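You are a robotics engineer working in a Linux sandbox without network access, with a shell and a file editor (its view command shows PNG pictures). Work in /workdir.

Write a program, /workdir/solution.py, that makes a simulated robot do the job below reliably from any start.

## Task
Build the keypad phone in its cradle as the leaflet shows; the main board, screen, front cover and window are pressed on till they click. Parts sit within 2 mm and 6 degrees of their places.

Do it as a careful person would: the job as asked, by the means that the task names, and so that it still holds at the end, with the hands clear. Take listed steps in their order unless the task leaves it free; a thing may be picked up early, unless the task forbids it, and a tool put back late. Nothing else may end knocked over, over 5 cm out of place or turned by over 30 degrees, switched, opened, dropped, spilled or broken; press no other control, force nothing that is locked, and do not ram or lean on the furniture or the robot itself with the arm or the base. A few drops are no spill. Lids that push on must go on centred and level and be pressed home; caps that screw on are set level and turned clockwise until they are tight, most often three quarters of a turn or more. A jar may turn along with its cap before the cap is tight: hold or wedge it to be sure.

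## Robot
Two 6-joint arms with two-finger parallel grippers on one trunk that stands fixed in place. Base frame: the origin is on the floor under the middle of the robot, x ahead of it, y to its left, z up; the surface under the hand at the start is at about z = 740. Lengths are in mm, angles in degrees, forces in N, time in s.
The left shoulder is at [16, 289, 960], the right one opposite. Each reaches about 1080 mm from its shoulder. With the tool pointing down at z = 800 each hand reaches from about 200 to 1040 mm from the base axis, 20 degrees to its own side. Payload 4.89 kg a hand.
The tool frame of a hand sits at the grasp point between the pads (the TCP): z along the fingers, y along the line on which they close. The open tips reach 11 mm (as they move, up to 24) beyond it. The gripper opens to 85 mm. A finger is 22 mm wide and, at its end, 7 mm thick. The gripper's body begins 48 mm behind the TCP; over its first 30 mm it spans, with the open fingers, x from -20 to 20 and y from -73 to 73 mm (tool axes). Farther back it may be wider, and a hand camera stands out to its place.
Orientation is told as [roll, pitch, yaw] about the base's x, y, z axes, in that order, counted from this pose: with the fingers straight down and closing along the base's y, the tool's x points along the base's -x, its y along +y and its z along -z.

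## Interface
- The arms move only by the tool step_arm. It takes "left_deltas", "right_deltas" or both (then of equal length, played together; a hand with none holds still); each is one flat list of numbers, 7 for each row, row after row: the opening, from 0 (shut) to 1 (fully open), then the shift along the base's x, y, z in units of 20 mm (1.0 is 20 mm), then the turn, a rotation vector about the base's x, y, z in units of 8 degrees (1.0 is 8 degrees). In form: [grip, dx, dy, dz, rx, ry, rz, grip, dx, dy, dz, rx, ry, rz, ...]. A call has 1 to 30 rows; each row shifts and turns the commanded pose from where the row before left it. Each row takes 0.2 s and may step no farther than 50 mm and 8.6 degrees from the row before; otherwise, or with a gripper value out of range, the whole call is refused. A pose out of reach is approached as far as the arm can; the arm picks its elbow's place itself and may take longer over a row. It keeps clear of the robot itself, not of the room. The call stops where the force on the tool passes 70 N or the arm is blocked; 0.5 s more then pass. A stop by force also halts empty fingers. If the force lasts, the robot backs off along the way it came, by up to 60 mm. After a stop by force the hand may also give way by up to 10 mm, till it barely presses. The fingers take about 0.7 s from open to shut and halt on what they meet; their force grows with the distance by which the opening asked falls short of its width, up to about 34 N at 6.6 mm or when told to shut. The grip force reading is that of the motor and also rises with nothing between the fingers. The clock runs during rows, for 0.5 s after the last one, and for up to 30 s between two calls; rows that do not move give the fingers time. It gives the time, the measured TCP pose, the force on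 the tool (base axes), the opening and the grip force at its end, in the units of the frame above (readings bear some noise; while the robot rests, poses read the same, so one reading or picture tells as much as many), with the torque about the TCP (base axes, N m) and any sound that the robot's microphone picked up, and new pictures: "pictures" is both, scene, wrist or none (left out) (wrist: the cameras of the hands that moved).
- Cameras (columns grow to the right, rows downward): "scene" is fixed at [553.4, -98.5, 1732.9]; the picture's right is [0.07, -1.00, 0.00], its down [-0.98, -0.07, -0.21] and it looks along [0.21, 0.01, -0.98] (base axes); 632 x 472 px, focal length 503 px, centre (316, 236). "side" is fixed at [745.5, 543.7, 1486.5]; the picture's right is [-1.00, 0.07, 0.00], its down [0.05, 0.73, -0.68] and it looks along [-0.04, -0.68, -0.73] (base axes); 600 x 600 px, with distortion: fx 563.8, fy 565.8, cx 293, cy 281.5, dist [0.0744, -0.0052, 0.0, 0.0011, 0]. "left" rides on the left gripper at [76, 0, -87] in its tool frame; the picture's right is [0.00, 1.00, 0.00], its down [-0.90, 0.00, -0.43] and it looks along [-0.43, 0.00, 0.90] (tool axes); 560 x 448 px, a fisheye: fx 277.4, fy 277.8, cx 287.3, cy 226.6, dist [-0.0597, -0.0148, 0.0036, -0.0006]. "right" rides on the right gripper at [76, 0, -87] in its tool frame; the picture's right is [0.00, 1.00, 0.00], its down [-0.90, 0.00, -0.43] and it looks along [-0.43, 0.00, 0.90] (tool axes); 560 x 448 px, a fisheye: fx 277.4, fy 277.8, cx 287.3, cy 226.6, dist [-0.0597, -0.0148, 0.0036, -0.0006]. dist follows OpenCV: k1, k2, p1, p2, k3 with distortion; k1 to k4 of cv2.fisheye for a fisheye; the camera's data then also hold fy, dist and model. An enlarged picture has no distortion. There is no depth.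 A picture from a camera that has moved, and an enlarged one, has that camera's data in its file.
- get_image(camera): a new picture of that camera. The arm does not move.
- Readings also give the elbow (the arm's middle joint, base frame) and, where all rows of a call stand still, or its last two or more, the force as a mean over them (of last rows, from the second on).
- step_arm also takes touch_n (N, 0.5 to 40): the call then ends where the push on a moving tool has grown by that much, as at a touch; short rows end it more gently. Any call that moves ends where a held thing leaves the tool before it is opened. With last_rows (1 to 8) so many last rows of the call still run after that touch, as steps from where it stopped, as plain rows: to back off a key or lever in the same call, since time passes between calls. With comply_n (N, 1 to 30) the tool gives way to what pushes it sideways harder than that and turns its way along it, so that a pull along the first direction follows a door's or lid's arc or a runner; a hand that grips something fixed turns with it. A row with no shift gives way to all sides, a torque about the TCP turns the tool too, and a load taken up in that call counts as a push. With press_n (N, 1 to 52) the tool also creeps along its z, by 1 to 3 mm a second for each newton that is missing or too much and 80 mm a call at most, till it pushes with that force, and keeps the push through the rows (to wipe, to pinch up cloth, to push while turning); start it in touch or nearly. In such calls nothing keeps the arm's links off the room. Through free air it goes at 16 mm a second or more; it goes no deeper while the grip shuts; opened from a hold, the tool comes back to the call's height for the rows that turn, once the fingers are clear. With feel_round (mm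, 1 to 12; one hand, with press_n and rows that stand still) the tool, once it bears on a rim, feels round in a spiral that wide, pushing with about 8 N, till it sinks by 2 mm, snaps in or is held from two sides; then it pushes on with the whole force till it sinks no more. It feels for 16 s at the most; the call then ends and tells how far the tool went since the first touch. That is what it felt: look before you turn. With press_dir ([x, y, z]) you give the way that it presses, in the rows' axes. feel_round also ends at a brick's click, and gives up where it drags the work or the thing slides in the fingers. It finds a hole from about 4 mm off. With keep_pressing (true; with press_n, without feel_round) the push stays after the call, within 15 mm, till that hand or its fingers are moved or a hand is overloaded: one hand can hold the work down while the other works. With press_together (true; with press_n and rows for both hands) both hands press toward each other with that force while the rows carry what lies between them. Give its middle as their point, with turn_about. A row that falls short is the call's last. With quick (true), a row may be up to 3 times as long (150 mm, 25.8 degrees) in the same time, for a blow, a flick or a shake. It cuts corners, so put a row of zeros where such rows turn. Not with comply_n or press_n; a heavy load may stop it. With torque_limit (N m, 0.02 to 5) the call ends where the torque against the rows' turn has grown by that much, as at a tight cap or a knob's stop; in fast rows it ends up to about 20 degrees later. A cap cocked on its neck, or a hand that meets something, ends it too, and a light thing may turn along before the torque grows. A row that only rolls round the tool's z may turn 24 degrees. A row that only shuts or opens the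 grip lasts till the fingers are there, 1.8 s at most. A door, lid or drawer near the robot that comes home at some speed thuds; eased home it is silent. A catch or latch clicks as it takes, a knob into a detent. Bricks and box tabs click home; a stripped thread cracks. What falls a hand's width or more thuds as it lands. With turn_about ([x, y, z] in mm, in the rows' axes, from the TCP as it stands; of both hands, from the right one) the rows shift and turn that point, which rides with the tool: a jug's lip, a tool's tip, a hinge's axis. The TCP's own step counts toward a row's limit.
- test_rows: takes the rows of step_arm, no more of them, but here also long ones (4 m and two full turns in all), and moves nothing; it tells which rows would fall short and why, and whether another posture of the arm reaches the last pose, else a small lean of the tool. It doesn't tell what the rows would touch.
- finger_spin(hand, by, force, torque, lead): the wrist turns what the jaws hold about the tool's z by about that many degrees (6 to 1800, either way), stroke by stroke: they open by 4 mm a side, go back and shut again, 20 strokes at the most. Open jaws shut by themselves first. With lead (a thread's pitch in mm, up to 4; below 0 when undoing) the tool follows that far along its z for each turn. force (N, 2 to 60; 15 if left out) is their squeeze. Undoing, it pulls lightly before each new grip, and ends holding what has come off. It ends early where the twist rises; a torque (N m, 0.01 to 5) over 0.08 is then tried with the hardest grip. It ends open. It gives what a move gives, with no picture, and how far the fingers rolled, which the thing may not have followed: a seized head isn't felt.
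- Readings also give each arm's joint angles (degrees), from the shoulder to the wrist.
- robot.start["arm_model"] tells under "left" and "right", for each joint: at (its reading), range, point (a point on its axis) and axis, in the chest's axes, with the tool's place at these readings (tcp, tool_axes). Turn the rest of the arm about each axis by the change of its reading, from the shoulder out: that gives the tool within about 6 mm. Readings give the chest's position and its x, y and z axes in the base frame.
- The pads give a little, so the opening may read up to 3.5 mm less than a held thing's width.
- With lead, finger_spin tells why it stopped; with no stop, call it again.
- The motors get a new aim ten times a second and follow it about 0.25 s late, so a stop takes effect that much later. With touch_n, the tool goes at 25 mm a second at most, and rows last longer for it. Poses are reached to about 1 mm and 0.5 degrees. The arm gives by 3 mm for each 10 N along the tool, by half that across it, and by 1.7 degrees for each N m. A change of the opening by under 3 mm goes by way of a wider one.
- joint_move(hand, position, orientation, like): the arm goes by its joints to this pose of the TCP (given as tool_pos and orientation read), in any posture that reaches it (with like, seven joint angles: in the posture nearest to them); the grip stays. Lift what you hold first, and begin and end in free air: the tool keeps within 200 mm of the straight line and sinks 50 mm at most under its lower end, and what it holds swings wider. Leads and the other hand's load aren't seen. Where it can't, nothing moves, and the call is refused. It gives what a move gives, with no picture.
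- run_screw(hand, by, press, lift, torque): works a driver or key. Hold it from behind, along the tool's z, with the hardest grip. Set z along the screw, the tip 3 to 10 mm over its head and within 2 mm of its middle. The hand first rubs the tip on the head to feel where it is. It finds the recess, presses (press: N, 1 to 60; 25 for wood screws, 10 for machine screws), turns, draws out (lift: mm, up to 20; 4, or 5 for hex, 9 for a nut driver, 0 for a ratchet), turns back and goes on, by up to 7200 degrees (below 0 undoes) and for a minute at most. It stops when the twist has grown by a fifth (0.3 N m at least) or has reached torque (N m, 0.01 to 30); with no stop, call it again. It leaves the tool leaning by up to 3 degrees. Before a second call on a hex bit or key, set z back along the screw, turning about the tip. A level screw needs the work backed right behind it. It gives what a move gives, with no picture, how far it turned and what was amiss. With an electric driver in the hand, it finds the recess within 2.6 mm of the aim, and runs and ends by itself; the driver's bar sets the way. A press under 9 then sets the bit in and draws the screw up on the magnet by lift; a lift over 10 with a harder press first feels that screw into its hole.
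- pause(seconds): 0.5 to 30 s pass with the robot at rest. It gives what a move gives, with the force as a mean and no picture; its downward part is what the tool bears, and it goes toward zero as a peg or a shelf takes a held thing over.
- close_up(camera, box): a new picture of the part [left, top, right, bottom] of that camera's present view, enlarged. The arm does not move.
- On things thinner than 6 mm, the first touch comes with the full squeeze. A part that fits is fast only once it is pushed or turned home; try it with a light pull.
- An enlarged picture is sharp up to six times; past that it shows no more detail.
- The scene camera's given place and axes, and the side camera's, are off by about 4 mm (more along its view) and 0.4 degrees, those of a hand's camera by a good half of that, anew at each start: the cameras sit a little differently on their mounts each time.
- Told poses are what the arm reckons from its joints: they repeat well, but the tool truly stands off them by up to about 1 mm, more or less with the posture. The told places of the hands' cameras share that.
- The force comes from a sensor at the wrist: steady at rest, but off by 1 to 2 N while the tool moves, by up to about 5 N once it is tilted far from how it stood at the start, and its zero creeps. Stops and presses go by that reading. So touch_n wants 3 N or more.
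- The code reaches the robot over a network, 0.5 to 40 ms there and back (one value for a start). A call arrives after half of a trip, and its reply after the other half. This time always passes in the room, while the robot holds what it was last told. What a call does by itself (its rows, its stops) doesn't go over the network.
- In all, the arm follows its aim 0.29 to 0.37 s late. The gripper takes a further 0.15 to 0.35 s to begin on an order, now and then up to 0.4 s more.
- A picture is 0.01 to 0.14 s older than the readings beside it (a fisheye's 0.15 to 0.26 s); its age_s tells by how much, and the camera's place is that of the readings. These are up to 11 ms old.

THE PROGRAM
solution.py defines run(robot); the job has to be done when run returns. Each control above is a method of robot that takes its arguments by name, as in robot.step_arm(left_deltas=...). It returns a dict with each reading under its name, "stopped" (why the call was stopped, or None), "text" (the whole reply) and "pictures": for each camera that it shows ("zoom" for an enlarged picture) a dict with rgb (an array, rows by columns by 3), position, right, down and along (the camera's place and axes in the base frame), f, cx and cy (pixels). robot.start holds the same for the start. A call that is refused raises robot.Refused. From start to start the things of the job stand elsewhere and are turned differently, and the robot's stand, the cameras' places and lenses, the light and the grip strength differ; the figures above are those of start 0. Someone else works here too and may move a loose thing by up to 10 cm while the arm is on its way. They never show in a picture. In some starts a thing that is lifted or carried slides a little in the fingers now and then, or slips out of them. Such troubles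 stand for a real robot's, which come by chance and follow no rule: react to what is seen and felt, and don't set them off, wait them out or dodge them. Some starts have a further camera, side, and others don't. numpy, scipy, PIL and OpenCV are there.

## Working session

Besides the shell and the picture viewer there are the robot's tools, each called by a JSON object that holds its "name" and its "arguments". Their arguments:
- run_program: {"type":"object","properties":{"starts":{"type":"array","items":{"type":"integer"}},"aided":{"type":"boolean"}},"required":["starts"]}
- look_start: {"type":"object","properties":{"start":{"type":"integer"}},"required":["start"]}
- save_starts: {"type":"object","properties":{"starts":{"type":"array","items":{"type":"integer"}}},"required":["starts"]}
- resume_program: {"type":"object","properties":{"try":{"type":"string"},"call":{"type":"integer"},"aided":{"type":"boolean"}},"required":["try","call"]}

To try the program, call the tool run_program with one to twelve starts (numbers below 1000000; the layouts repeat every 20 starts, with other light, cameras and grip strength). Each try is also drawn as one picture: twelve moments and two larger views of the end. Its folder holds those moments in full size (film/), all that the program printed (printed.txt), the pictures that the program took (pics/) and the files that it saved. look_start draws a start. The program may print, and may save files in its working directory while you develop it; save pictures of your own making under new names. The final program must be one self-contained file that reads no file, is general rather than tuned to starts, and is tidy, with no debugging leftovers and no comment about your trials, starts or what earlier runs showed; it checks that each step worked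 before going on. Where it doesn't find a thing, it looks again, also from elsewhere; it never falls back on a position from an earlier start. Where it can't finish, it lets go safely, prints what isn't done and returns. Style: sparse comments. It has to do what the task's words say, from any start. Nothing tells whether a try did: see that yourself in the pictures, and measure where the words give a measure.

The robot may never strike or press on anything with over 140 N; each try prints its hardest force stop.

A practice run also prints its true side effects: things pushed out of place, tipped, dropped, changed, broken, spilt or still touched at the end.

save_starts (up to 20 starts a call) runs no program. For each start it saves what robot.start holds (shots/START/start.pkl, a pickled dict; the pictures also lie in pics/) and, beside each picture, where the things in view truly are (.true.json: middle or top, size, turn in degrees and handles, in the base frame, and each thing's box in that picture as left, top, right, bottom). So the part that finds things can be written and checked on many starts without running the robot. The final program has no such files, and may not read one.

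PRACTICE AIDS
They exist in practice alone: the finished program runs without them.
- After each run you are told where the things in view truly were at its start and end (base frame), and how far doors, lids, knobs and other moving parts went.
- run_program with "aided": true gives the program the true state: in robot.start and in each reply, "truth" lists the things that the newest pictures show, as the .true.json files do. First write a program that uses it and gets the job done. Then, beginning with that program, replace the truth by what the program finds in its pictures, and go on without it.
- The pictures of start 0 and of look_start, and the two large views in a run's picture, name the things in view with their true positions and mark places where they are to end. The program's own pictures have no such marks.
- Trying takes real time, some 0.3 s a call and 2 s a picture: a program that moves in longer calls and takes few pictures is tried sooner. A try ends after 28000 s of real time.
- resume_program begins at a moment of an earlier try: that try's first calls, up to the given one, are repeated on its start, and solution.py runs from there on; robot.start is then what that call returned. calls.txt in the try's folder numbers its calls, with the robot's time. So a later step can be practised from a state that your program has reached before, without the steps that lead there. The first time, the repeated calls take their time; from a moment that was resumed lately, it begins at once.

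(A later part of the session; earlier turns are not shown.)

{"name": "run_program", "arguments": {"starts": [0,1,2,3,4,5,6,7,8,9], "aided": true}}

```text
start 0: the program ran to its end; ended at 18 s after 16 calls; force stops 0; side effects: none; picture: runs/008_start0/film.png
truly, at the start (base frame, mm): back shell middle [677.0, -52.0, 745.0], turned 163.0 degrees; slim battery middle [809.0, 106.0, 754.0], turned -114.0 degrees; round loudspeaker middle [770.0, 166.0, 754.0], turned -114.0 degrees; vibration motor middle [754.0, 131.0, 754.0], turned -114.0 degrees; square camera middle [738.0, 95.0, 754.0], turned -114.0 degrees; torch lamp middle [724.0, 186.0, 754.0], turned -114.0 degrees; earpiece middle [709.0, 152.0, 753.0], turned -114.0 degrees; microphone middle [692.0, 115.0, 753.0], turned -114.0 degrees; number keypad middle [775.0, -223.0, 754.0], turned -102.0 degrees; call keypad middle [833.0, -314.0, 754.0], turned -102.0 degrees; main board middle [651.0, 178.0, 752.0], turned -114.0 degrees; small screen middle [847.0, -246.0, 753.0], turned -102.0 degrees; front cover middle [645.0, -251.0, 749.0], turned 16.0 degrees; screen window middle [761.0, -289.0, 752.0], turned -102.0 degrees; small parts board middle [729.0, 143.0, 745.0], turned -114.0 degrees; button cap middle [688.0, 365.0, 756.0], turned -90.0 degrees
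truly, at the end (base frame, mm): back shell middle [677.0, -52.0, 745.0], turned 163.0 degrees; slim battery middle [809.0, 106.0, 754.0], turned -114.0 degrees; round loudspeaker middle [770.0, 166.0, 754.0], turned -114.0 degrees; vibration motor middle [754.0, 131.0, 754.0], turned -114.0 degrees; square camera middle [738.0, 95.0, 754.0], turned -114.0 degrees; torch lamp middle [724.0, 186.0, 754.0], turned -114.0 degrees; earpiece middle [709.0, 152.0, 753.0], turned -114.0 degrees; microphone middle [692.0, 115.0, 753.0], turned -114.0 degrees; number keypad middle [775.0, -223.0, 754.0], turned -102.0 degrees; call keypad middle [833.0, -314.0, 754.0], turned -102.0 degrees; main board middle [651.0, 178.0, 752.0], turned -114.0 degrees; small screen middle [847.0, -246.0, 753.0], turned -102.0 degrees; front cover middle [645.0, -251.0, 749.0], turned 16.0 degrees; screen window middle [761.0, -289.0, 752.0], turned -102.0 degrees; fascia parts board middle [758.0, -256.0, 745.0], turned -102.0 degrees; power bank lid middle [670.0, 590.0, 747.0], turned -90.0 degrees
      r t=3.3 n=13 aim [ 430. -470.  980.  -90.    0.    0.] err [ 0.  -0.9  0.5 -0.2 -0.2  0.1] F [ 0.5  0.2 -0.2] o=85.0 w=85.1 g=0.1   {"right joints allow a turn about the tool's z of": [110.0, -230.0]}
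      l t=6.5 n=13 aim [ 690.  146. 1000.   90.    0.    0.] err [ 0.3  0.2  0.1  0.1 -0.2  0.2] F [-0.1 -0.1 -0.1] o=85.0 w=85.1 g=0.1   {"left joints allow a turn about the tool's z of": [270.0, -70.0]}
    [picture 0 tile 580 110 box [218, 3, 486, 271]]
    [picture 1 tile 800 110 box [87, 3, 355, 271]]
      l t=8.6 n=7 aim [ 690.  366. 1000.   90.    0.    0.] err [ 0.2  0.6  0.1 -0.1  0.   0. ] F [ 0.1 -0.4 -0.2] o=85.0 w=85.1 g=0.1   {"left joints allow a turn about the tool's z of": [250.0, -90.0]}
    [picture 2 tile 580 330 box [218, 3, 486, 271]]
    [picture 3 tile 800 330 box [87, 3, 356, 271]]
      l t=10.8 n=7 aim [710. 202. 900.  90.   0.   0.] err [ 0.5  0.   0.5  0.   0.  -0.1] F [0.5 0.3 0.1] o=85.0 w=85.1 g=0.1   {"left joints allow a turn about the tool's z of": [270.0, -70.0]}
    [picture 4 fine 730.0 142.0 box [166, 23, 367, 224]]
      l t=13.7 n=11 aim [430. 470. 980.  90.   0.   0.] err [ 0.3 -0.2 -0.1 -0.1  0.3 -0.3] F [ 0.4 -0.1 -0.4] o=85.0 w=85.1 g=0.1   {"left joints allow a turn about the tool's z of": [230.0, -110.0]}
      r t=16.1 n=9 aim [ 690. -366. 1000.  -90.    0.    0.] err [-0.1  0.1 -0.1 -0.2 -0.1  0.2] F [0.6 0.  0.4] o=85.0 w=85.1 g=0.0   {"right joints allow a turn about the tool's z of": [90.0, -250.0]}
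    [picture 5 tile 580 -330 box [87, 3, 355, 272]]
    [picture 6 tile 800 -330 box [218, 3, 486, 271]]
      r t=18.3 n=7 aim [ 690. -146. 1000.  -90.    0.    0.] err [ 0.1  0.2  0.   0.3  0.  -0.4] F [ 0.6 -0.4  0.8] o=85.0 w=85.1 g=0.0   {"right joints allow a turn about the tool's z of": [70.0, -270.0]}
    [picture 7 tile 580 -110 box [88, 3, 356, 271]]
    [picture 8 tile 800 -110 box [218, 3, 487, 272]]

start 1: the program ran to its end; ended at 19 s after 16 calls; force stops 0; side effects: none; picture: runs/008_start1/film.png
truly, at the start (base frame, mm): back shell middle [634.0, -55.0, 745.0], turned -14.0 degrees; slim battery middle [799.0, 78.0, 754.0], turned -97.0 degrees; round loudspeaker middle [745.0, 124.0, 754.0], turned -97.0 degrees; vibration motor middle [740.0, 86.0, 754.0], turned -97.0 degrees; square camera middle [735.0, 46.0, 754.0], turned -97.0 degrees; torch lamp middle [695.0, 130.0, 754.0], turned -97.0 degrees; earpiece middle [690.0, 92.0, 753.0], turned -97.0 degrees; microphone middle [685.0, 53.0, 753.0], turned -97.0 degrees; number keypad middle [845.0, -291.0, 754.0], turned -95.0 degrees; call keypad middle [912.0, -375.0, 754.0], turned -95.0 degrees; main board middle [628.0, 101.0, 752.0], turned -97.0 degrees; small screen middle [919.0, -306.0, 753.0], turned -95.0 degrees; front cover middle [730.0, -315.0, 749.0], turned -14.0 degrees; screen window middle [838.0, -358.0, 752.0], turned -95.0 degrees; fascia parts board middle [832.0, -325.0, 745.0], turned -95.0 degrees; red scrap tray middle [780.0, -565.0, 750.0], turned -90.0 degrees
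truly, at the end (base frame, mm): back shell middle [634.0, -55.0, 745.0], turned -14.0 degrees; slim battery middle [799.0, 78.0, 754.0], turned -97.0 degrees; round loudspeaker middle [745.0, 124.0, 754.0], turned -97.0 degrees; vibration motor middle [740.0, 86.0, 754.0], turned -97.0 degrees; square camera middle [735.0, 46.0, 754.0], turned -97.0 degrees; torch lamp middle [695.0, 130.0, 754.0], turned -97.0 degrees; earpiece middle [690.0, 92.0, 753.0], turned -97.0 degrees; microphone middle [685.0, 53.0, 753.0], turned -97.0 degrees; number keypad middle [845.0, -291.0, 754.0], turned -95.0 degrees; call keypad middle [912.0, -375.0, 754.0], turned -95.0 degrees; main board middle [628.0, 101.0, 752.0], turned -97.0 degrees; small screen middle [919.0, -306.0, 753.0], turned -95.0 degrees; front cover middle [730.0, -315.0, 749.0], turned -14.0 degrees; screen window middle [838.0, -358.0, 752.0], turned -95.0 degrees; power bank lid middle [620.0, 590.0, 747.0], turned -90.0 degrees; fascia parts board middle [832.0, -325.0, 745.0], turned -95.0 degrees
      r t=3.3 n=13 aim [ 430. -470.  980.  -90.    0.    0.] err [-0.3  0.7  0.2 -0.   0.   0.2] F [-0.4  0.1 -0.3] o=85.0 w=85.1 g=0.1   {"right joints allow a turn about the tool's z of": [110.0, -230.0]}
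      l t=6.6 n=13 aim [ 690.  146. 1000.   90.    0.    0.] err [ 0.1 -0.7 -0.7 -0.1  0.1  0.2] F [-0.2  0.  -0.2] o=85.0 w=85.1 g=0.1   {"left joints allow a turn about the tool's z of": [270.0, -70.0]}
    [picture 0 tile 580 110 box [218, 3, 486, 272]]
    [picture 1 tile 800 110 box [87, 3, 355, 272]]
      l t=8.8 n=7 aim [ 690.  366. 1000.   90.    0.    0.] err [-0.5  0.4  0.  -0.1  0.1 -0.2] F [ 0.3 -0.1 -0.1] o=85.0 w=85.1 g=0.0   {"left joints allow a turn about the tool's z of": [250.0, -90.0]}
    [picture 2 tile 580 330 box [218, 3, 487, 272]]
    [picture 3 tile 800 330 box [87, 3, 356, 272]]
      l t=11.2 n=8 aim [693.5 149.5 900.   90.    0.    0. ] err [-0.2 -0.4 -0.1  0.1  0.   0. ] F [0.3 0.5 0.4] o=85.0 w=85.1 g=0.0   {"left joints allow a turn about the tool's z of": [270.0, -70.0]}
    [picture 4 fine 713.5 89.5 box [166, 23, 367, 224]]
      l t=14.4 n=12 aim [430. 470. 980.  90.   0.   0.] err [ 0.1  0.5 -0.6  0.   0.  -0.2] F [0.4 0.3 0. ] o=85.0 w=85.1 g=0.1   {"left joints allow a turn about the tool's z of": [230.0, -110.0]}
      r t=16.9 n=9 aim [ 690. -366. 1000.  -90.    0.    0.] err [ 0.1  0.8 -0.2 -0.1 -0.1 -0.1] F [-0.5 -0.1 -0.1] o=85.0 w=85.1 g=0.1   {"right joints allow a turn about the tool's z of": [90.0, -250.0]}
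    [picture 5 tile 580 -330 box [87, 3, 356, 272]]
    [picture 6 tile 800 -330 box [218, 3, 487, 272]]
      r t=19.1 n=7 aim [ 690. -146. 1000.  -90.    0.    0.] err [ 0.  -0.3 -0.3 -0.2  0.   0. ] F [-0.8 -0.2  0.1] o=85.0 w=85.1 g=0.1   {"right joints allow a turn about the tool's z of": [70.0, -270.0]}
    [picture 7 tile 580 -110 box [87, 3, 356, 272]]
    [picture 8 tile 800 -110 box [218, 3, 486, 271]]

start 2: the program ran to its end; ended at 18 s after 16 calls; force stops 0; side effects: none; picture: runs/008_start2/film.png
truly, at the start (base frame, mm): back shell middle [542.0, -49.0, 745.0], turned -49.0 degrees; slim battery middle [677.0, 163.0, 754.0], turned -109.0 degrees; round loudspeaker middle [633.0, 219.0, 754.0], turned -109.0 degrees; vibration motor middle [621.0, 183.0, 754.0], turned -109.0 degrees; square camera middle [607.0, 145.0, 754.0], turned -109.0 degrees; torch lamp middle [586.0, 235.0, 754.0], turned -109.0 degrees; earpiece middle [573.0, 200.0, 753.0], turned -109.0 degrees; microphone middle [560.0, 162.0, 753.0], turned -109.0 degrees; number keypad middle [617.0, -205.0, 754.0], turned -88.0 degrees; call keypad middle [694.0, -281.0, 754.0], turned -88.0 degrees; main board middle [514.0, 220.0, 752.0], turned -109.0 degrees; small screen middle [692.0, -211.0, 753.0], turned -88.0 degrees; front cover middle [506.0, -259.0, 749.0], turned -150.0 degrees; screen window middle [618.0, -273.0, 752.0], turned -88.0 degrees; torch plate middle [680.0, 373.0, 753.0], turned -90.0 degrees; charge display middle [605.0, 385.0, 754.0], turned -90.0 degrees
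truly, at the end (base frame, mm): back shell middle [542.0, -49.0, 745.0], turned -49.0 degrees; slim battery middle [677.0, 163.0, 754.0], turned -109.0 degrees; round loudspeaker middle [633.0, 219.0, 754.0], turned -109.0 degrees; vibration motor middle [621.0, 183.0, 754.0], turned -109.0 degrees; square camera middle [607.0, 145.0, 754.0], turned -109.0 degrees; torch lamp middle [586.0, 235.0, 754.0], turned -109.0 degrees; earpiece middle [573.0, 200.0, 753.0], turned -109.0 degrees; microphone middle [560.0, 162.0, 753.0], turned -109.0 degrees; number keypad middle [617.0, -205.0, 754.0], turned -88.0 degrees; call keypad middle [694.0, -281.0, 754.0], turned -88.0 degrees; main board middle [514.0, 220.0, 752.0], turned -109.0 degrees; small screen middle [692.0, -211.0, 753.0], turned -88.0 degrees; front cover middle [506.0, -259.0, 749.0], turned -150.0 degrees; screen window middle [618.0, -273.0, 752.0], turned -88.0 degrees; button cap middle [538.0, 415.0, 756.0], turned -90.0 degrees; fascia parts board middle [608.0, -242.0, 745.0], turned -88.0 degrees
      r t=3.3 n=13 aim [ 430. -470.  980.  -90.    0.    0.] err [0.3 0.1 0.2 0.1 0.2 0.1] F [0.3 0.2 0.1] o=85.0 w=85.2 g=0.0   {"right joints allow a turn about the tool's z of": [110.0, -230.0]}
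      l t=6.5 n=13 aim [ 690.  146. 1000.   90.    0.    0.] err [-0.1  0.5 -0.3  0.  -0.3  0. ] F [-0.1 -0.2  0.2] o=85.0 w=85.2 g=0.1   {"left joints allow a turn about the tool's z of": [270.0, -70.0]}
    [picture 0 tile 580 110 box [218, 2, 486, 271]]
    [picture 1 tile 800 110 box [87, 2, 356, 271]]
      l t=8.7 n=7 aim [ 690.  366. 1000.   90.    0.    0.] err [-0.6  0.1 -0.3 -0.1  0.2 -0.1] F [0.5 0.5 0.4] o=85.0 w=85.2 g=0.1   {"left joints allow a turn about the tool's z of": [250.0, -90.0]}
    [picture 2 tile 580 330 box [218, 3, 487, 272]]
    [picture 3 tile 800 330 box [87, 3, 356, 272]]
      l t=10.8 n=7 aim [575.5 251.5 900.   90.    0.    0. ] err [-0.6  0.  -0.3 -0.1 -0.1 -0.1] F [ 0.1 -0.6  0.8] o=85.0 w=85.2 g=0.1   {"left joints allow a turn about the tool's z of": [260.0, -80.0]}
    [picture 4 fine 595.5 191.5 box [166, 23, 366, 224]]
      l t=13.3 n=9 aim [430. 470. 980.  90.   0.   0.] err [-0.7  0.  -0.8  0.2  0.1  0.1] F [ 0.  -0.2  0.3] o=85.0 w=85.2 g=0.0   {"left joints allow a turn about the tool's z of": [230.0, -110.0]}
      r t=15.7 n=9 aim [ 690. -366. 1000.  -90.    0.    0.] err [ 0.1 -0.2 -1.  -0.3 -0.2 -0.3] F [-0.6 -0.2  0. ] o=85.0 w=85.2 g=0.0   {"right joints allow a turn about the tool's z of": [90.0, -250.0]}
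    [picture 5 tile 580 -330 box [87, 3, 356, 271]]
    [picture 6 tile 800 -330 box [218, 2, 487, 271]]
      r t=17.9 n=7 aim [ 690. -146. 1000.  -90.    0.    0.] err [ 0.2  0.5 -0.1 -0.1  0.1 -0.1] F [-0.1  0.1 -0.2] o=85.0 w=85.2 g=0.0   {"right joints allow a turn about the tool's z of": [70.0, -270.0]}
    [picture 7 tile 580 -110 box [87, 3, 356, 272]]
    [picture 8 tile 800 -110 box [218, 3, 487, 272]]

start 3: the program ran to its end; ended at 17 s after 16 calls; force stops 0; side effects: none; picture: runs/008_start3/film.png
truly, at the start (base frame, mm): back shell middle [584.0, 42.0, 745.0], turned -39.0 degrees; slim battery middle [723.0, 245.0, 754.0], turned -97.0 degrees; round loudspeaker middle [669.0, 290.0, 754.0], turned -97.0 degrees; vibration motor middle [664.0, 252.0, 754.0], turned -97.0 degrees; square camera middle [659.0, 212.0, 754.0], turned -97.0 degrees; torch lamp middle [619.0, 296.0, 754.0], turned -97.0 degrees; earpiece middle [614.0, 258.0, 753.0], turned -97.0 degrees; microphone middle [609.0, 218.0, 753.0], turned -97.0 degrees; number keypad middle [668.0, -177.0, 754.0], turned -106.0 degrees; call keypad middle [719.0, -273.0, 754.0], turned -106.0 degrees; main board middle [552.0, 266.0, 752.0], turned -97.0 degrees; small screen middle [738.0, -206.0, 753.0], turned -106.0 degrees; front cover middle [579.0, -189.0, 749.0], turned -106.0 degrees; screen window middle [649.0, -243.0, 752.0], turned -106.0 degrees; fascia parts board middle [649.0, -209.0, 745.0], turned -106.0 degrees; charge display middle [655.0, 435.0, 754.0], turned -90.0 degrees
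truly, at the end (base frame, mm): back shell middle [584.0, 42.0, 745.0], turned -39.0 degrees; slim battery middle [723.0, 245.0, 754.0], turned -97.0 degrees; round loudspeaker middle [669.0, 290.0, 754.0], turned -97.0 degrees; vibration motor middle [664.0, 252.0, 754.0], turned -97.0 degrees; square camera middle [659.0, 212.0, 754.0], turned -97.0 degrees; torch lamp middle [619.0, 296.0, 754.0], turned -97.0 degrees; earpiece middle [614.0, 258.0, 753.0], turned -97.0 degrees; number keypad middle [668.0, -177.0, 754.0], turned -106.0 degrees; call keypad middle [719.0, -273.0, 754.0], turned -106.0 degrees; main board middle [552.0, 266.0, 752.0], turned -97.0 degrees; small screen middle [738.0, -206.0, 753.0], turned -106.0 degrees; front cover middle [579.0, -189.0, 749.0], turned -106.0 degrees; screen window middle [649.0, -243.0, 752.0], turned -106.0 degrees; fascia parts board middle [649.0, -209.0, 745.0], turned -106.0 degrees; button cap middle [588.0, 465.0, 756.0], turned -90.0 degrees; keypad phone leaflet middle [915.0, -107.0, 873.0], turned -92.0 degrees
      r t=3.2 n=13 aim [ 430. -470.  980.  -90.    0.    0.] err [-0.4 -0.1 -0.1 -0.  -0.2 -0.1] F [0.7 0.2 0.3] o=85.0 w=85.3 g=0.1   {"right joints allow a turn about the tool's z of": [110.0, -230.0]}
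      l t=6.4 n=13 aim [ 690.  146. 1000.   90.    0.    0.] err [ 0.1 -0.2  0.6 -0.2  0.   0.1] F [-0.2  0.5  0.2] o=85.0 w=85.3 g=0.1   {"left joints allow a turn about the tool's z of": [270.0, -70.0]}
    [picture 0 tile 580 110 box [218, 3, 486, 271]]
    [picture 1 tile 800 110 box [87, 3, 355, 272]]
      l t=8.5 n=7 aim [ 690.  366. 1000.   90.    0.    0.] err [ 0.  -0.2 -0.1  0.3  0.   0. ] F [0.2 0.  0.4] o=85.0 w=85.3 g=0.0   {"left joints allow a turn about the tool's z of": [250.0, -90.0]}
    [picture 2 tile 580 330 box [218, 3, 486, 272]]
    [picture 3 tile 800 330 box [87, 3, 356, 271]]
      l t=10.2 n=5 aim [617.5 315.5 900.   90.    0.    0. ] err [ 0.3 -0.2  1.1 -0.2 -0.1 -0.2] F [-0.4  0.3  0.5] o=85.0 w=85.3 g=0.1   {"left joints allow a turn about the tool's z of": [260.0, -80.0]}
    [picture 4 fine 637.5 255.5 box [166, 23, 367, 223]]
      l t=12.4 n=8 aim [430. 470. 980.  90.   0.   0.] err [-0.2  0.1  0.3  0.   0.1  0. ] F [ 0.  -0.1  0. ] o=85.0 w=85.3 g=0.1   {"left joints allow a turn about the tool's z of": [230.0, -110.0]}
      r t=14.8 n=9 aim [ 690. -366. 1000.  -90.    0.    0.] err [ 0.1  0.  -0.2 -0.1  0.3  0.2] F [ 0.  -0.4  0.4] o=85.0 w=85.3 g=0.0   {"right joints allow a turn about the tool's z of": [90.0, -250.0]}
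    [picture 5 tile 580 -330 box [87, 3, 355, 272]]
    [picture 6 tile 800 -330 box [218, 3, 486, 272]]
      r t=16.9 n=7 aim [ 690. -146. 1000.  -90.    0.    0.] err [ 0.   0.4 -0.1 -0.2  0.1  0.1] F [ 0.5 -0.1  0. ] o=85.0 w=85.3 g=0.0   {"right joints allow a turn about the tool's z of": [70.0, -270.0]}
    [picture 7 tile 580 -110 box [87, 3, 356, 272]]
    [picture 8 tile 800 -110 box [218, 3, 486, 272]]

start 4: the program ran to its end; ended at 18 s after 16 calls; force stops 0; side effects: none; picture: runs/008_start4/film.png
truly, at the start (base frame, mm): back shell middle [551.0, 46.0, 745.0], turned 172.0 degrees; slim battery middle [711.0, 273.0, 754.0], turned -70.0 degrees; round loudspeaker middle [642.0, 289.0, 754.0], turned -70.0 degrees; vibration motor middle [655.0, 253.0, 754.0], turned -70.0 degrees; square camera middle [668.0, 215.0, 754.0], turned -70.0 degrees; torch lamp middle [595.0, 272.0, 754.0], turned -70.0 degrees; earpiece middle [608.0, 236.0, 753.0], turned -70.0 degrees; microphone middle [621.0, 198.0, 753.0], turned -70.0 degrees; number keypad middle [677.0, -199.0, 754.0], turned -119.0 degrees; call keypad middle [705.0, -303.0, 754.0], turned -119.0 degrees; main board middle [548.0, 215.0, 752.0], turned -70.0 degrees; small screen middle [739.0, -242.0, 753.0], turned -119.0 degrees; front cover middle [588.0, -191.0, 749.0], turned -119.0 degrees; screen window middle [644.0, -258.0, 752.0], turned -119.0 degrees; small parts board middle [628.0, 243.0, 745.0], turned -70.0 degrees; charge display middle [655.0, 435.0, 754.0], turned -90.0 degrees
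truly, at the end (base frame, mm): back shell middle [551.0, 46.0, 745.0], turned 172.0 degrees; slim battery middle [711.0, 273.0, 754.0], turned -70.0 degrees; round loudspeaker middle [642.0, 289.0, 754.0], turned -70.0 degrees; vibration motor middle [655.0, 253.0, 754.0], turned -70.0 degrees; square camera middle [668.0, 215.0, 754.0], turned -70.0 degrees; torch lamp middle [595.0, 272.0, 754.0], turned -70.0 degrees; earpiece middle [608.0, 236.0, 753.0], turned -70.0 degrees; microphone middle [621.0, 198.0, 753.0], turned -70.0 degrees; number keypad middle [677.0, -199.0, 754.0], turned -119.0 degrees; call keypad middle [705.0, -303.0, 754.0], turned -119.0 degrees; main board middle [548.0, 215.0, 752.0], turned -70.0 degrees; small screen middle [739.0, -242.0, 753.0], turned -119.0 degrees; front cover middle [588.0, -191.0, 749.0], turned -119.0 degrees; screen window middle [644.0, -258.0, 752.0], turned -119.0 degrees; fascia parts board middle [651.0, -225.0, 745.0], turned -119.0 degrees; button cap middle [588.0, 465.0, 756.0], turned -90.0 degrees
      r t=3.4 n=13 aim [ 430. -470.  980.  -90.    0.    0.] err [-0.5  0.   0.4 -0.1  0.   0. ] F [-0.4  0.   0.4] o=85.0 w=85.3 g=0.1   {"right joints allow a turn about the tool's z of": [110.0, -230.0]}
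      l t=6.6 n=13 aim [ 690.  146. 1000.   90.    0.    0.] err [-0.3  0.5  0.3  0.   0.  -0.1] F [-0.2 -0.3  0.2] o=85.0 w=85.3 g=0.0   {"left joints allow a turn about the tool's z of": [270.0, -70.0]}
    [picture 0 tile 580 110 box [218, 3, 486, 271]]
    [picture 1 tile 800 110 box [87, 3, 356, 271]]
      l t=8.9 n=7 aim [ 690.  366. 1000.   90.    0.    0.] err [ 0.2  0.7  0.4 -0.2  0.1  0.1] F [-0.2 -0.4  0. ] o=85.0 w=85.3 g=0.1   {"left joints allow a turn about the tool's z of": [250.0, -90.0]}
    [picture 2 tile 580 330 box [218, 3, 486, 271]]
    [picture 3 tile 800 330 box [87, 3, 356, 272]]
      l t=10.9 n=6 aim [609.5 304.  900.   90.    0.    0. ] err [-0.2  0.2  0.7  0.  -0.1  0.2] F [ 0.1  0.  -0.6] o=85.0 w=85.3 g=0.0   {"left joints allow a turn about the tool's z of": [260.0, -80.0]}
    [picture 4 fine 629.5 244.0 box [165, 23, 366, 223]]
      l t=13.2 n=8 aim [430. 470. 980.  90.   0.   0.] err [ 0.2  0.1  0.4 -0.1  0.1  0.1] F [-0.3 -0.1 -0.2] o=85.0 w=85.3 g=0.1   {"left joints allow a turn about the tool's z of": [230.0, -110.0]}
      r t=15.7 n=9 aim [ 690. -366. 1000.  -90.    0.    0.] err [ 0.   0.4 -0.2 -0.1 -0.2  0.1] F [-0.5 -0.4 -0.1] o=85.0 w=85.3 g=0.1   {"right joints allow a turn about the tool's z of": [90.0, -250.0]}
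    [picture 5 tile 580 -330 box [87, 3, 356, 271]]
    [picture 6 tile 800 -330 box [218, 3, 486, 271]]
      r t=17.9 n=7 aim [ 690. -146. 1000.  -90.    0.    0.] err [ 0.1  0.2 -0.1 -0.2  0.   0.1] F [-0.2 -1.1  0. ] o=85.0 w=85.3 g=0.0   {"right joints allow a turn about the tool's z of": [70.0, -270.0]}
    [picture 7 tile 580 -110 box [87, 3, 356, 272]]
    [picture 8 tile 800 -110 box [218, 3, 486, 271]]

start 5: the program ran to its end; ended at 18 s after 16 calls; force stops 0; side effects: none; picture: runs/008_start5/film.png
truly, at the start (base frame, mm): back shell middle [528.0, -116.0, 745.0], turned -150.0 degrees; slim battery middle [732.0, 214.0, 754.0], turned -81.0 degrees; round loudspeaker middle [667.0, 243.0, 754.0], turned -81.0 degrees; vibration motor middle [673.0, 205.0, 754.0], turned -81.0 degrees; square camera middle [679.0, 166.0, 754.0], turned -81.0 degrees; torch lamp middle [618.0, 235.0, 754.0], turned -81.0 degrees; earpiece middle [624.0, 198.0, 753.0], turned -81.0 degrees; microphone middle [629.0, 158.0, 753.0], turned -81.0 degrees; number keypad middle [681.0, -250.0, 754.0], turned -91.0 degrees; call keypad middle [754.0, -330.0, 754.0], turned -91.0 degrees; main board middle [561.0, 189.0, 752.0], turned -81.0 degrees; small screen middle [756.0, -260.0, 753.0], turned -91.0 degrees; front cover middle [598.0, -284.0, 749.0], turned -91.0 degrees; screen window middle [679.0, -318.0, 752.0], turned -91.0 degrees; small parts board middle [645.0, 201.0, 745.0], turned -81.0 degrees; fascia parts board middle [670.0, -286.0, 745.0], turned -91.0 degrees
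truly, at the end (base frame, mm): back shell middle [528.0, -116.0, 745.0], turned -150.0 degrees; slim battery middle [732.0, 214.0, 754.0], turned -81.0 degrees; round loudspeaker middle [667.0, 243.0, 754.0], turned -81.0 degrees; vibration motor middle [673.0, 205.0, 754.0], turned -81.0 degrees; square camera middle [679.0, 166.0, 754.0], turned -81.0 degrees; torch lamp middle [618.0, 235.0, 754.0], turned -81.0 degrees; earpiece middle [624.0, 198.0, 753.0], turned -81.0 degrees; microphone middle [629.0, 158.0, 753.0], turned -81.0 degrees; number keypad middle [681.0, -250.0, 754.0], turned -91.0 degrees; call keypad middle [754.0, -330.0, 754.0], turned -91.0 degrees; main board middle [561.0, 189.0, 752.0], turned -81.0 degrees; small screen middle [756.0, -260.0, 753.0], turned -91.0 degrees; front cover middle [598.0, -284.0, 749.0], turned -91.0 degrees; screen window middle [679.0, -318.0, 752.0], turned -91.0 degrees; button cap middle [588.0, 415.0, 756.0], turned -90.0 degrees; keypad phone leaflet middle [913.0, -60.0, 873.0], turned -91.0 degrees
      r t=3.4 n=13 aim [ 430. -470.  980.  -90.    0.    0.] err [ 0.2 -0.3  0.  -0.   0.1  0.2] F [ 0.3  0.3 -0.2] o=85.0 w=85.2 g=0.0   {"right joints allow a turn about the tool's z of": [110.0, -230.0]}
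      l t=6.6 n=13 aim [ 690.  146. 1000.   90.    0.    0.] err [-0.5 -0.1  0.3 -0.2  0.   0.1] F [ 0.  -0.9  0.6] o=85.0 w=85.2 g=0.1   {"left joints allow a turn about the tool's z of": [270.0, -70.0]}
    [picture 0 tile 580 110 box [218, 3, 486, 271]]
    [picture 1 tile 800 110 box [87, 3, 355, 272]]
      l t=8.8 n=7 aim [ 690.  366. 1000.   90.    0.    0.] err [-0.7 -0.3  0.1  0.2 -0.1  0. ] F [-0.2 -0.7 -0.1] o=85.0 w=85.2 g=0.0   {"left joints allow a turn about the tool's z of": [250.0, -90.0]}
    [picture 2 tile 580 330 box [218, 3, 486, 272]]
    [picture 3 tile 800 330 box [87, 3, 356, 271]]
      l t=10.8 n=6 aim [626.5 261.5 900.   90.    0.    0. ] err [ 0.1 -0.4 -0.2  0.2  0.1 -0.1] F [ 0.2 -0.2  0.3] o=85.0 w=85.2 g=0.1   {"left joints allow a turn about the tool's z of": [260.0, -80.0]}
    [picture 4 fine 646.5 201.5 box [166, 23, 367, 224]]
      l t=13.3 n=9 aim [430. 470. 980.  90.   0.   0.] err [-0.4 -0.1  0.1  0.  -0.1 -0.1] F [ 0.4 -1.2 -0.5] o=85.0 w=85.2 g=0.1   {"left joints allow a turn about the tool's z of": [230.0, -110.0]}
      r t=15.8 n=9 aim [ 690. -366. 1000.  -90.    0.    0.] err [-0.4  0.6 -0.2 -0.  -0.3  0. ] F [ 0.4  0.  -0.3] o=85.0 w=85.2 g=0.1   {"right joints allow a turn about the tool's z of": [90.0, -250.0]}
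    [picture 5 tile 580 -330 box [87, 3, 356, 271]]
    [picture 6 tile 800 -330 box [218, 3, 487, 271]]
      r t=18.0 n=7 aim [ 690. -146. 1000.  -90.    0.    0.] err [-0.5  0.8  0.5 -0.1 -0.2  0. ] F [ 0.4 -0.3 -0.7] o=85.0 w=85.2 g=0.0   {"right joints allow a turn about the tool's z of": [70.0, -270.0]}
    [picture 7 tile 580 -110 box [87, 3, 356, 271]]
    [picture 8 tile 800 -110 box [218, 3, 486, 271]]

start 6: the program ran to its end; ended at 18 s after 16 calls; force stops 0; side effects: none; picture: runs/008_start6/film.png
truly, at the start (base frame, mm): back shell middle [499.0, -11.0, 745.0], turned -145.0 degrees; slim battery middle [634.0, 217.0, 754.0], turned -89.0 degrees; round loudspeaker middle [573.0, 254.0, 754.0], turned -89.0 degrees; vibration motor middle [574.0, 216.0, 754.0], turned -89.0 degrees; square camera middle [575.0, 176.0, 754.0], turned -89.0 degrees; torch lamp middle [523.0, 253.0, 754.0], turned -89.0 degrees; earpiece middle [524.0, 215.0, 753.0], turned -89.0 degrees; microphone middle [525.0, 175.0, 753.0], turned -89.0 degrees; number keypad middle [607.0, -133.0, 754.0], turned -85.0 degrees; call keypad middle [689.0, -204.0, 754.0], turned -85.0 degrees; main board middle [461.0, 213.0, 752.0], turned -89.0 degrees; small screen middle [682.0, -134.0, 753.0], turned -85.0 degrees; front cover middle [509.0, -196.0, 749.0], turned 38.0 degrees; screen window middle [613.0, -201.0, 752.0], turned -85.0 degrees; small parts board middle [546.0, 215.0, 745.0], turned -89.0 degrees; fascia parts board middle [600.0, -170.0, 745.0], turned -85.0 degrees
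truly, at the end (base frame, mm): back shell middle [499.0, -11.0, 745.0], turned -145.0 degrees; slim battery middle [634.0, 217.0, 754.0], turned -89.0 degrees; round loudspeaker middle [573.0, 254.0, 754.0], turned -89.0 degrees; vibration motor middle [574.0, 216.0, 754.0], turned -89.0 degrees; square camera middle [575.0, 176.0, 754.0], turned -89.0 degrees; torch lamp middle [523.0, 253.0, 754.0], turned -89.0 degrees; earpiece middle [524.0, 215.0, 753.0], turned -89.0 degrees; microphone middle [525.0, 175.0, 753.0], turned -89.0 degrees; number keypad middle [607.0, -133.0, 754.0], turned -85.0 degrees; call keypad middle [689.0, -204.0, 754.0], turned -85.0 degrees; main board middle [461.0, 213.0, 752.0], turned -89.0 degrees; small screen middle [682.0, -134.0, 753.0], turned -85.0 degrees; front cover middle [509.0, -196.0, 749.0], turned 38.0 degrees; screen window middle [613.0, -201.0, 752.0], turned -85.0 degrees; button cap middle [538.0, 465.0, 756.0], turned -90.0 degrees; keypad phone leaflet middle [880.0, -88.0, 873.0], turned -86.0 degrees
      r t=3.3 n=13 aim [ 430. -470.  980.  -90.    0.    0.] err [-0.1  0.2  0.3 -0.  -0.2  0.1] F [0.1 0.1 1.2] o=85.0 w=85.2 g=0.0   {"right joints allow a turn about the tool's z of": [110.0, -230.0]}
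      l t=6.6 n=13 aim [ 690.  146. 1000.   90.    0.    0.] err [-0.3 -0.3 -0.8  0.  -0.2  0.1] F [ 0.5  0.1 -0.1] o=85.0 w=85.2 g=0.1   {"left joints allow a turn about the tool's z of": [270.0, -70.0]}
    [picture 0 tile 580 110 box [218, 3, 486, 271]]
    [picture 1 tile 800 110 box [87, 3, 356, 271]]
      l t=8.7 n=7 aim [ 690.  366. 1000.   90.    0.    0.] err [-0.6 -0.6  0.4 -0.1  0.3 -0.1] F [ 0.   0.8 -0.7] o=85.0 w=85.2 g=0.0   {"left joints allow a turn about the tool's z of": [250.0, -90.0]}
    [picture 2 tile 580 330 box [218, 3, 486, 272]]
    [picture 3 tile 800 330 box [87, 4, 356, 272]]
      l t=10.9 n=7 aim [527.5 275.  900.   90.    0.    0. ] err [-0.3 -0.5  0.2 -0.1  0.1 -0.2] F [-0.5  0.2 -0.5] o=85.0 w=85.2 g=0.1   {"left joints allow a turn about the tool's z of": [260.0, -80.0]}
    [picture 4 fine 547.5 215.0 box [166, 23, 367, 224]]
      l t=13.2 n=8 aim [430. 470. 980.  90.   0.   0.] err [-0.1 -0.8 -0.5 -0.1  0.1  0.2] F [-0.3 -0.1  0.2] o=85.0 w=85.2 g=0.0   {"left joints allow a turn about the tool's z of": [230.0, -110.0]}
      r t=15.7 n=9 aim [ 690. -366. 1000.  -90.    0.    0.] err [ 0.1 -0.5 -0.6 -0.   0.3 -0.1] F [ 0.1 -0.5  1.1] o=85.0 w=85.2 g=0.2   {"right joints allow a turn about the tool's z of": [90.0, -250.0]}
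    [picture 5 tile 580 -330 box [87, 3, 356, 272]]
    [picture 6 tile 800 -330 box [218, 3, 487, 272]]
      r t=17.9 n=7 aim [ 690. -146. 1000.  -90.    0.    0.] err [-0.3 -0.3 -0.3 -0.1 -0.2 -0.1] F [0.5 0.1 0.9] o=85.0 w=85.2 g=0.0   {"right joints allow a turn about the tool's z of": [70.0, -270.0]}
    [picture 7 tile 580 -110 box [87, 3, 356, 271]]
    [picture 8 tile 800 -110 box [218, 3, 487, 271]]

start 7: the program ran to its end; ended at 19 s after 16 calls; force stops 0; side effects: none; picture: runs/008_start7/film.png
truly, at the start (base frame, mm): back shell middle [618.0, -103.0, 745.0], turned 129.0 degrees; slim battery middle [739.0, 119.0, 754.0], turned -82.0 degrees; round loudspeaker middle [674.0, 148.0, 754.0], turned -82.0 degrees; vibration motor middle [679.0, 111.0, 754.0], turned -82.0 degrees; square camera middle [685.0, 71.0, 754.0], turned -82.0 degrees; torch lamp middle [625.0, 141.0, 754.0], turned -82.0 degrees; earpiece middle [630.0, 104.0, 753.0], turned -82.0 degrees; microphone middle [635.0, 64.0, 753.0], turned -82.0 degrees; number keypad middle [744.0, -293.0, 754.0], turned -108.0 degrees; call keypad middle [791.0, -391.0, 754.0], turned -108.0 degrees; main board middle [567.0, 95.0, 752.0], turned -82.0 degrees; small screen middle [813.0, -325.0, 753.0], turned -108.0 degrees; front cover middle [655.0, -302.0, 749.0], turned -108.0 degrees; screen window middle [723.0, -358.0, 752.0], turned -108.0 degrees; small parts board middle [652.0, 107.0, 745.0], turned -82.0 degrees; fascia parts board middle [723.0, -324.0, 745.0], turned -108.0 degrees
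truly, at the end (base frame, mm): back shell middle [618.0, -103.0, 745.0], turned 129.0 degrees; slim battery middle [739.0, 119.0, 754.0], turned -82.0 degrees; round loudspeaker middle [674.0, 148.0, 754.0], turned -82.0 degrees; vibration motor middle [679.0, 111.0, 754.0], turned -82.0 degrees; square camera middle [685.0, 71.0, 754.0], turned -82.0 degrees; torch lamp middle [625.0, 141.0, 754.0], turned -82.0 degrees; earpiece middle [630.0, 104.0, 753.0], turned -82.0 degrees; microphone middle [635.0, 64.0, 753.0], turned -82.0 degrees; number keypad middle [744.0, -293.0, 754.0], turned -108.0 degrees; call keypad middle [791.0, -391.0, 754.0], turned -108.0 degrees; main board middle [567.0, 95.0, 752.0], turned -82.0 degrees; small screen middle [813.0, -325.0, 753.0], turned -108.0 degrees; front cover middle [655.0, -302.0, 749.0], turned -108.0 degrees; screen window middle [723.0, -358.0, 752.0], turned -108.0 degrees; fascia parts board middle [723.0, -324.0, 745.0], turned -108.0 degrees; power bank lid middle [620.0, 590.0, 747.0], turned -90.0 degrees
      r t=3.3 n=13 aim [ 430. -470.  980.  -90.    0.    0.] err [-0.4  0.7  0.7 -0.   0.3  0.1] F [0.1 0.5 0.4] o=85.0 w=85.2 g=0.2   {"right joints allow a turn about the tool's z of": [110.0, -230.0]}
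      l t=6.6 n=13 aim [ 690.  146. 1000.   90.    0.    0.] err [ 0.2  0.6 -0.5 -0.2  0.1 -0.1] F [ 0.8 -0.4  0.2] o=85.0 w=85.2 g=0.1   {"left joints allow a turn about the tool's z of": [270.0, -70.0]}
    [picture 0 tile 580 110 box [218, 3, 487, 272]]
    [picture 1 tile 800 110 box [87, 3, 356, 272]]
      l t=8.8 n=7 aim [ 690.  366. 1000.   90.    0.    0.] err [-0.7  1.1 -0.1  0.2  0.   0.1] F [ 0.  -0.7  0. ] o=85.0 w=85.2 g=0.1   {"left joints allow a turn about the tool's z of": [250.0, -90.0]}
    [picture 2 tile 580 330 box [218, 3, 486, 271]]
    [picture 3 tile 800 330 box [87, 3, 355, 271]]
      l t=11.2 n=8 aim [633. 167. 900.  90.   0.   0.] err [-0.5 -0.1 -1.1  0.   0.1  0. ] F [ 0.2  0.1 -0.8] o=85.0 w=85.2 g=0.0   {"left joints allow a turn about the tool's z of": [270.0, -70.0]}
    [picture 4 fine 653.0 107.0 box [165, 23, 366, 224]]
      l t=14.1 n=11 aim [430. 470. 980.  90.   0.   0.] err [-0.2  0.6 -0.4 -0.1  0.  -0.3] F [ 1.1 -0.4 -0.2] o=85.0 w=85.2 g=0.0   {"left joints allow a turn about the tool's z of": [230.0, -110.0]}
      r t=16.6 n=9 aim [ 690. -366. 1000.  -90.    0.    0.] err [ 0.2  0.4 -0.1 -0.  -0.3  0. ] F [-0.7 -0.2 -0.1] o=85.0 w=85.2 g=0.0   {"right joints allow a turn about the tool's z of": [90.0, -250.0]}
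    [picture 5 tile 580 -330 box [87, 3, 356, 271]]
    [picture 6 tile 800 -330 box [218, 3, 486, 271]]
      r t=18.8 n=7 aim [ 690. -146. 1000.  -90.    0.    0.] err [ 0.1 -0.3  0.2 -0.1 -0.1  0.1] F [-1.4  0.4  0. ] o=85.0 w=85.2 g=0.1   {"right joints allow a turn about the tool's z of": [70.0, -270.0]}
    [picture 7 tile 580 -110 box [87, 3, 355, 271]]
    [picture 8 tile 800 -110 box [218, 3, 486, 271]]

start 8: the program ran to its end; ended at 19 s after 16 calls; force stops 0; side effects: none; picture: runs/008_start8/film.png
truly, at the start (base frame, mm): back shell middle [591.0, 2.0, 745.0], turned -13.0 degrees; slim battery middle [771.0, 147.0, 754.0], turned -92.0 degrees; round loudspeaker middle [712.0, 186.0, 754.0], turned -92.0 degrees; vibration motor middle [711.0, 149.0, 754.0], turned -92.0 degrees; square camera middle [709.0, 109.0, 754.0], turned -92.0 degrees; torch lamp middle [662.0, 188.0, 754.0], turned -92.0 degrees; earpiece middle [661.0, 150.0, 753.0], turned -92.0 degrees; microphone middle [659.0, 110.0, 753.0], turned -92.0 degrees; number keypad middle [662.0, -180.0, 754.0], turned -87.0 degrees; call keypad middle [742.0, -254.0, 754.0], turned -87.0 degrees; main board middle [598.0, 152.0, 752.0], turned -92.0 degrees; small screen middle [737.0, -184.0, 753.0], turned -87.0 degrees; front cover middle [583.0, -236.0, 749.0], turned 72.0 degrees; screen window middle [666.0, -248.0, 752.0], turned -87.0 degrees; fascia parts board middle [654.0, -217.0, 745.0], turned -87.0 degrees; small parts board middle [683.0, 149.0, 745.0], turned -92.0 degrees
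truly, at the end (base frame, mm): back shell middle [591.0, 2.0, 745.0], turned -13.0 degrees; slim battery middle [771.0, 147.0, 754.0], turned -92.0 degrees; round loudspeaker middle [712.0, 186.0, 754.0], turned -92.0 degrees; vibration motor middle [711.0, 149.0, 754.0], turned -92.0 degrees; square camera middle [709.0, 109.0, 754.0], turned -92.0 degrees; torch lamp middle [662.0, 188.0, 754.0], turned -92.0 degrees; earpiece middle [661.0, 150.0, 753.0], turned -92.0 degrees; microphone middle [659.0, 110.0, 753.0], turned -92.0 degrees; number keypad middle [662.0, -180.0, 754.0], turned -87.0 degrees; call keypad middle [742.0, -254.0, 754.0], turned -87.0 degrees; main board middle [598.0, 152.0, 752.0], turned -92.0 degrees; small screen middle [737.0, -184.0, 753.0], turned -87.0 degrees; front cover middle [583.0, -236.0, 749.0], turned 72.0 degrees; screen window middle [666.0, -248.0, 752.0], turned -87.0 degrees; fascia parts board middle [654.0, -217.0, 745.0], turned -87.0 degrees; button cap middle [638.0, 415.0, 756.0], turned -90.0 degrees
      r t=3.4 n=13 aim [ 430. -470.  980.  -90.    0.    0.] err [-0.2 -0.4 -0.3 -0.3  0.   0.1] F [ 0.9  0.1 -0.1] o=85.0 w=85.2 g=0.0   {"right joints allow a turn about the tool's z of": [110.0, -230.0]}
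      l t=6.7 n=13 aim [ 690.  146. 1000.   90.    0.    0.] err [-0.1  0.2 -0.5  0.  -0.1  0.1] F [-0.5  0.3  0. ] o=85.0 w=85.2 g=0.0   {"left joints allow a turn about the tool's z of": [270.0, -70.0]}
    [picture 0 tile 580 110 box [218, 3, 486, 271]]
    [picture 1 tile 800 110 box [87, 3, 356, 271]]
      l t=9.0 n=7 aim [ 690.  366. 1000.   90.    0.    0.] err [ 0.1  0.4 -0.2 -0.1  0.3 -0.1] F [-0.2 -0.2  0. ] o=85.0 w=85.2 g=0.0   {"left joints allow a turn about the tool's z of": [250.0, -90.0]}
    [picture 2 tile 580 330 box [218, 3, 487, 272]]
    [picture 3 tile 800 330 box [87, 3, 356, 272]]
      l t=11.2 n=7 aim [664.5 209.5 900.   90.    0.    0. ] err [-0.3  0.5 -0.6  0.   0.   0.2] F [-0.1 -0.1  0.5] o=85.0 w=85.2 g=0.0   {"left joints allow a turn about the tool's z of": [270.0, -70.0]}
    [picture 4 fine 684.5 149.5 box [165, 23, 366, 224]]
      l t=14.0 n=10 aim [430. 470. 980.  90.   0.   0.] err [ 0.3 -0.4 -0.3 -0.1  0.  -0.2] F [-0.2  0.   0.3] o=85.0 w=85.2 g=0.1   {"left joints allow a turn about the tool's z of": [230.0, -110.0]}
      r t=16.6 n=9 aim [ 690. -366. 1000.  -90.    0.    0.] err [ 0.4  0.5  0.2  0.1  0.1 -0.1] F [ 0.2 -0.3 -0.1] o=85.0 w=85.2 g=0.0   {"right joints allow a turn about the tool's z of": [90.0, -250.0]}
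    [picture 5 tile 580 -330 box [87, 3, 356, 272]]
    [picture 6 tile 800 -330 box [218, 3, 486, 272]]
      r t=18.8 n=7 aim [ 690. -146. 1000.  -90.    0.    0.] err [ 0.8  0.3 -0.2  0.1  0.1  0.2] F [ 0.6 -0.5 -0.3] o=85.0 w=85.2 g=0.0   {"right joints allow a turn about the tool's z of": [70.0, -270.0]}
    [picture 7 tile 580 -110 box [87, 3, 355, 272]]
    [picture 8 tile 800 -110 box [217, 3, 486, 272]]

start 9: the program ran to its end; ended at 18 s after 17 calls; force stops 0; side effects: none; picture: runs/008_start9/film.png
truly, at the start (base frame, mm): back shell middle [650.0, 3.0, 745.0], turned -102.0 degrees; slim battery middle [744.0, 271.0, 754.0], turned -73.0 degrees; round loudspeaker middle [676.0, 290.0, 754.0], turned -73.0 degrees; vibration motor middle [687.0, 254.0, 754.0], turned -73.0 degrees; square camera middle [698.0, 216.0, 754.0], turned -73.0 degrees; torch lamp middle [628.0, 276.0, 754.0], turned -73.0 degrees; earpiece middle [639.0, 239.0, 753.0], turned -73.0 degrees; microphone middle [651.0, 201.0, 753.0], turned -73.0 degrees; number keypad middle [730.0, -168.0, 754.0], turned -92.0 degrees; call keypad middle [803.0, -248.0, 754.0], turned -92.0 degrees; main board middle [579.0, 221.0, 752.0], turned -73.0 degrees; small screen middle [805.0, -178.0, 753.0], turned -92.0 degrees; front cover middle [647.0, -202.0, 749.0], turned -92.0 degrees; screen window middle [728.0, -236.0, 752.0], turned -92.0 degrees; small parts board middle [660.0, 246.0, 745.0], turned -73.0 degrees; charge display middle [705.0, 435.0, 754.0], turned -90.0 degrees
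truly, at the end (base frame, mm): back shell middle [650.0, 3.0, 745.0], turned -102.0 degrees; slim battery middle [744.0, 271.0, 754.0], turned -73.0 degrees; round loudspeaker middle [676.0, 290.0, 754.0], turned -73.0 degrees; vibration motor middle [687.0, 254.0, 754.0], turned -73.0 degrees; square camera middle [698.0, 216.0, 754.0], turned -73.0 degrees; torch lamp middle [628.0, 276.0, 754.0], turned -73.0 degrees; earpiece middle [639.0, 239.0, 753.0], turned -73.0 degrees; microphone middle [651.0, 201.0, 753.0], turned -73.0 degrees; number keypad middle [730.0, -168.0, 754.0], turned -92.0 degrees; call keypad middle [803.0, -248.0, 754.0], turned -92.0 degrees; main board middle [579.0, 221.0, 752.0], turned -73.0 degrees; small screen middle [805.0, -178.0, 753.0], turned -92.0 degrees; front cover middle [647.0, -202.0, 749.0], turned -92.0 degrees; screen window middle [728.0, -236.0, 752.0], turned -92.0 degrees; fascia parts board middle [719.0, -204.0, 745.0], turned -92.0 degrees; button cap middle [638.0, 465.0, 756.0], turned -90.0 degrees
      r t=3.3 n=13 aim [ 430. -470.  980.  -90.    0.    0.] err [ 0.   0.  -0.7 -0.1  0.  -0.2] F [ 0.6 -0.3 -0.4] o=85.0 w=85.2 g=0.0   {"right joints allow a turn about the tool's z of": [110.0, -230.0]}
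      l t=6.5 n=13 aim [ 690.  146. 1000.   90.    0.    0.] err [ 0.4 -0.3 -0.6 -0.1 -0.1 -0.1] F [-0.4 -0.1 -0.1] o=85.0 w=85.2 g=0.0   {"left joints allow a turn about the tool's z of": [270.0, -70.0]}
    [picture 0 tile 580 110 box [218, 3, 487, 272]]
    [picture 1 tile 800 110 box [87, 3, 356, 272]]
      l t=8.5 n=7 aim [ 690.  366. 1000.   90.    0.    0.] err [ 0.6  0.1 -0.3  0.1 -0.1 -0.1] F [ 0.2  0.  -0.3] o=85.0 w=85.2 g=0.0   {"left joints allow a turn about the tool's z of": [250.0, -90.0]}
    [picture 2 tile 580 330 box [218, 3, 487, 271]]
    [picture 3 tile 800 330 box [87, 3, 356, 271]]
      l t=10.2 n=5 aim [641.5 306.  900.   90.    0.    0. ] err [ 0.4 -0.3 -0.5  0.2  0.2  0.3] F [-0.4  0.  -0.2] o=85.0 w=85.2 g=0.0   {"left joints allow a turn about the tool's z of": [260.0, -80.0]}
    [picture 4 fine 661.5 246.0 box [166, 23, 366, 224]]
      l t=12.7 n=9 aim [430. 470. 980.  90.   0.   0.] err [ 0.5 -0.5  0.1 -0.4  0.3  0. ] F [-0.1  0.   0. ] o=85.0 w=85.2 g=0.1   {"left joints allow a turn about the tool's z of": [230.0, -110.0]}
      r t=15.0 n=9 aim [ 690. -366. 1000.  -90.    0.    0.] err [-0.5  0.5 -0.1 -0.2  0.2  0.2] F [ 0.4 -0.2  0.1] o=85.0 w=85.2 g=0.1   {"right joints allow a turn about the tool's z of": [90.0, -250.0]}
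    [picture 5 tile 580 -330 box [87, 3, 356, 272]]
    [picture 6 tile 800 -330 box [218, 3, 486, 272]]
      r t=17.1 n=7 aim [ 690. -146. 1000.  -90.    0.    0.] err [-0.5  1.4  0.   0.2  0.  -0.1] F [ 0.6 -0.1  0.5] o=85.0 w=85.2 g=0.1   {"right joints allow a turn about the tool's z of": [70.0, -270.0]}
      r t=18.3 n=3 aim [ 690. -146. 1000.  -90.    0.    0.] err [-0.5  0.7  0.   0.2  0.  -0.1] F [ 0.3 -0.2  0.5] o=85.0 w=85.2 g=0.1   {"right joints allow a turn about the tool's z of": [70.0, -270.0]}
    [picture 7 tile 580 -110 box [87, 3, 356, 272]]
    [picture 8 tile 800 -110 box [218, 3, 487, 272]]
```

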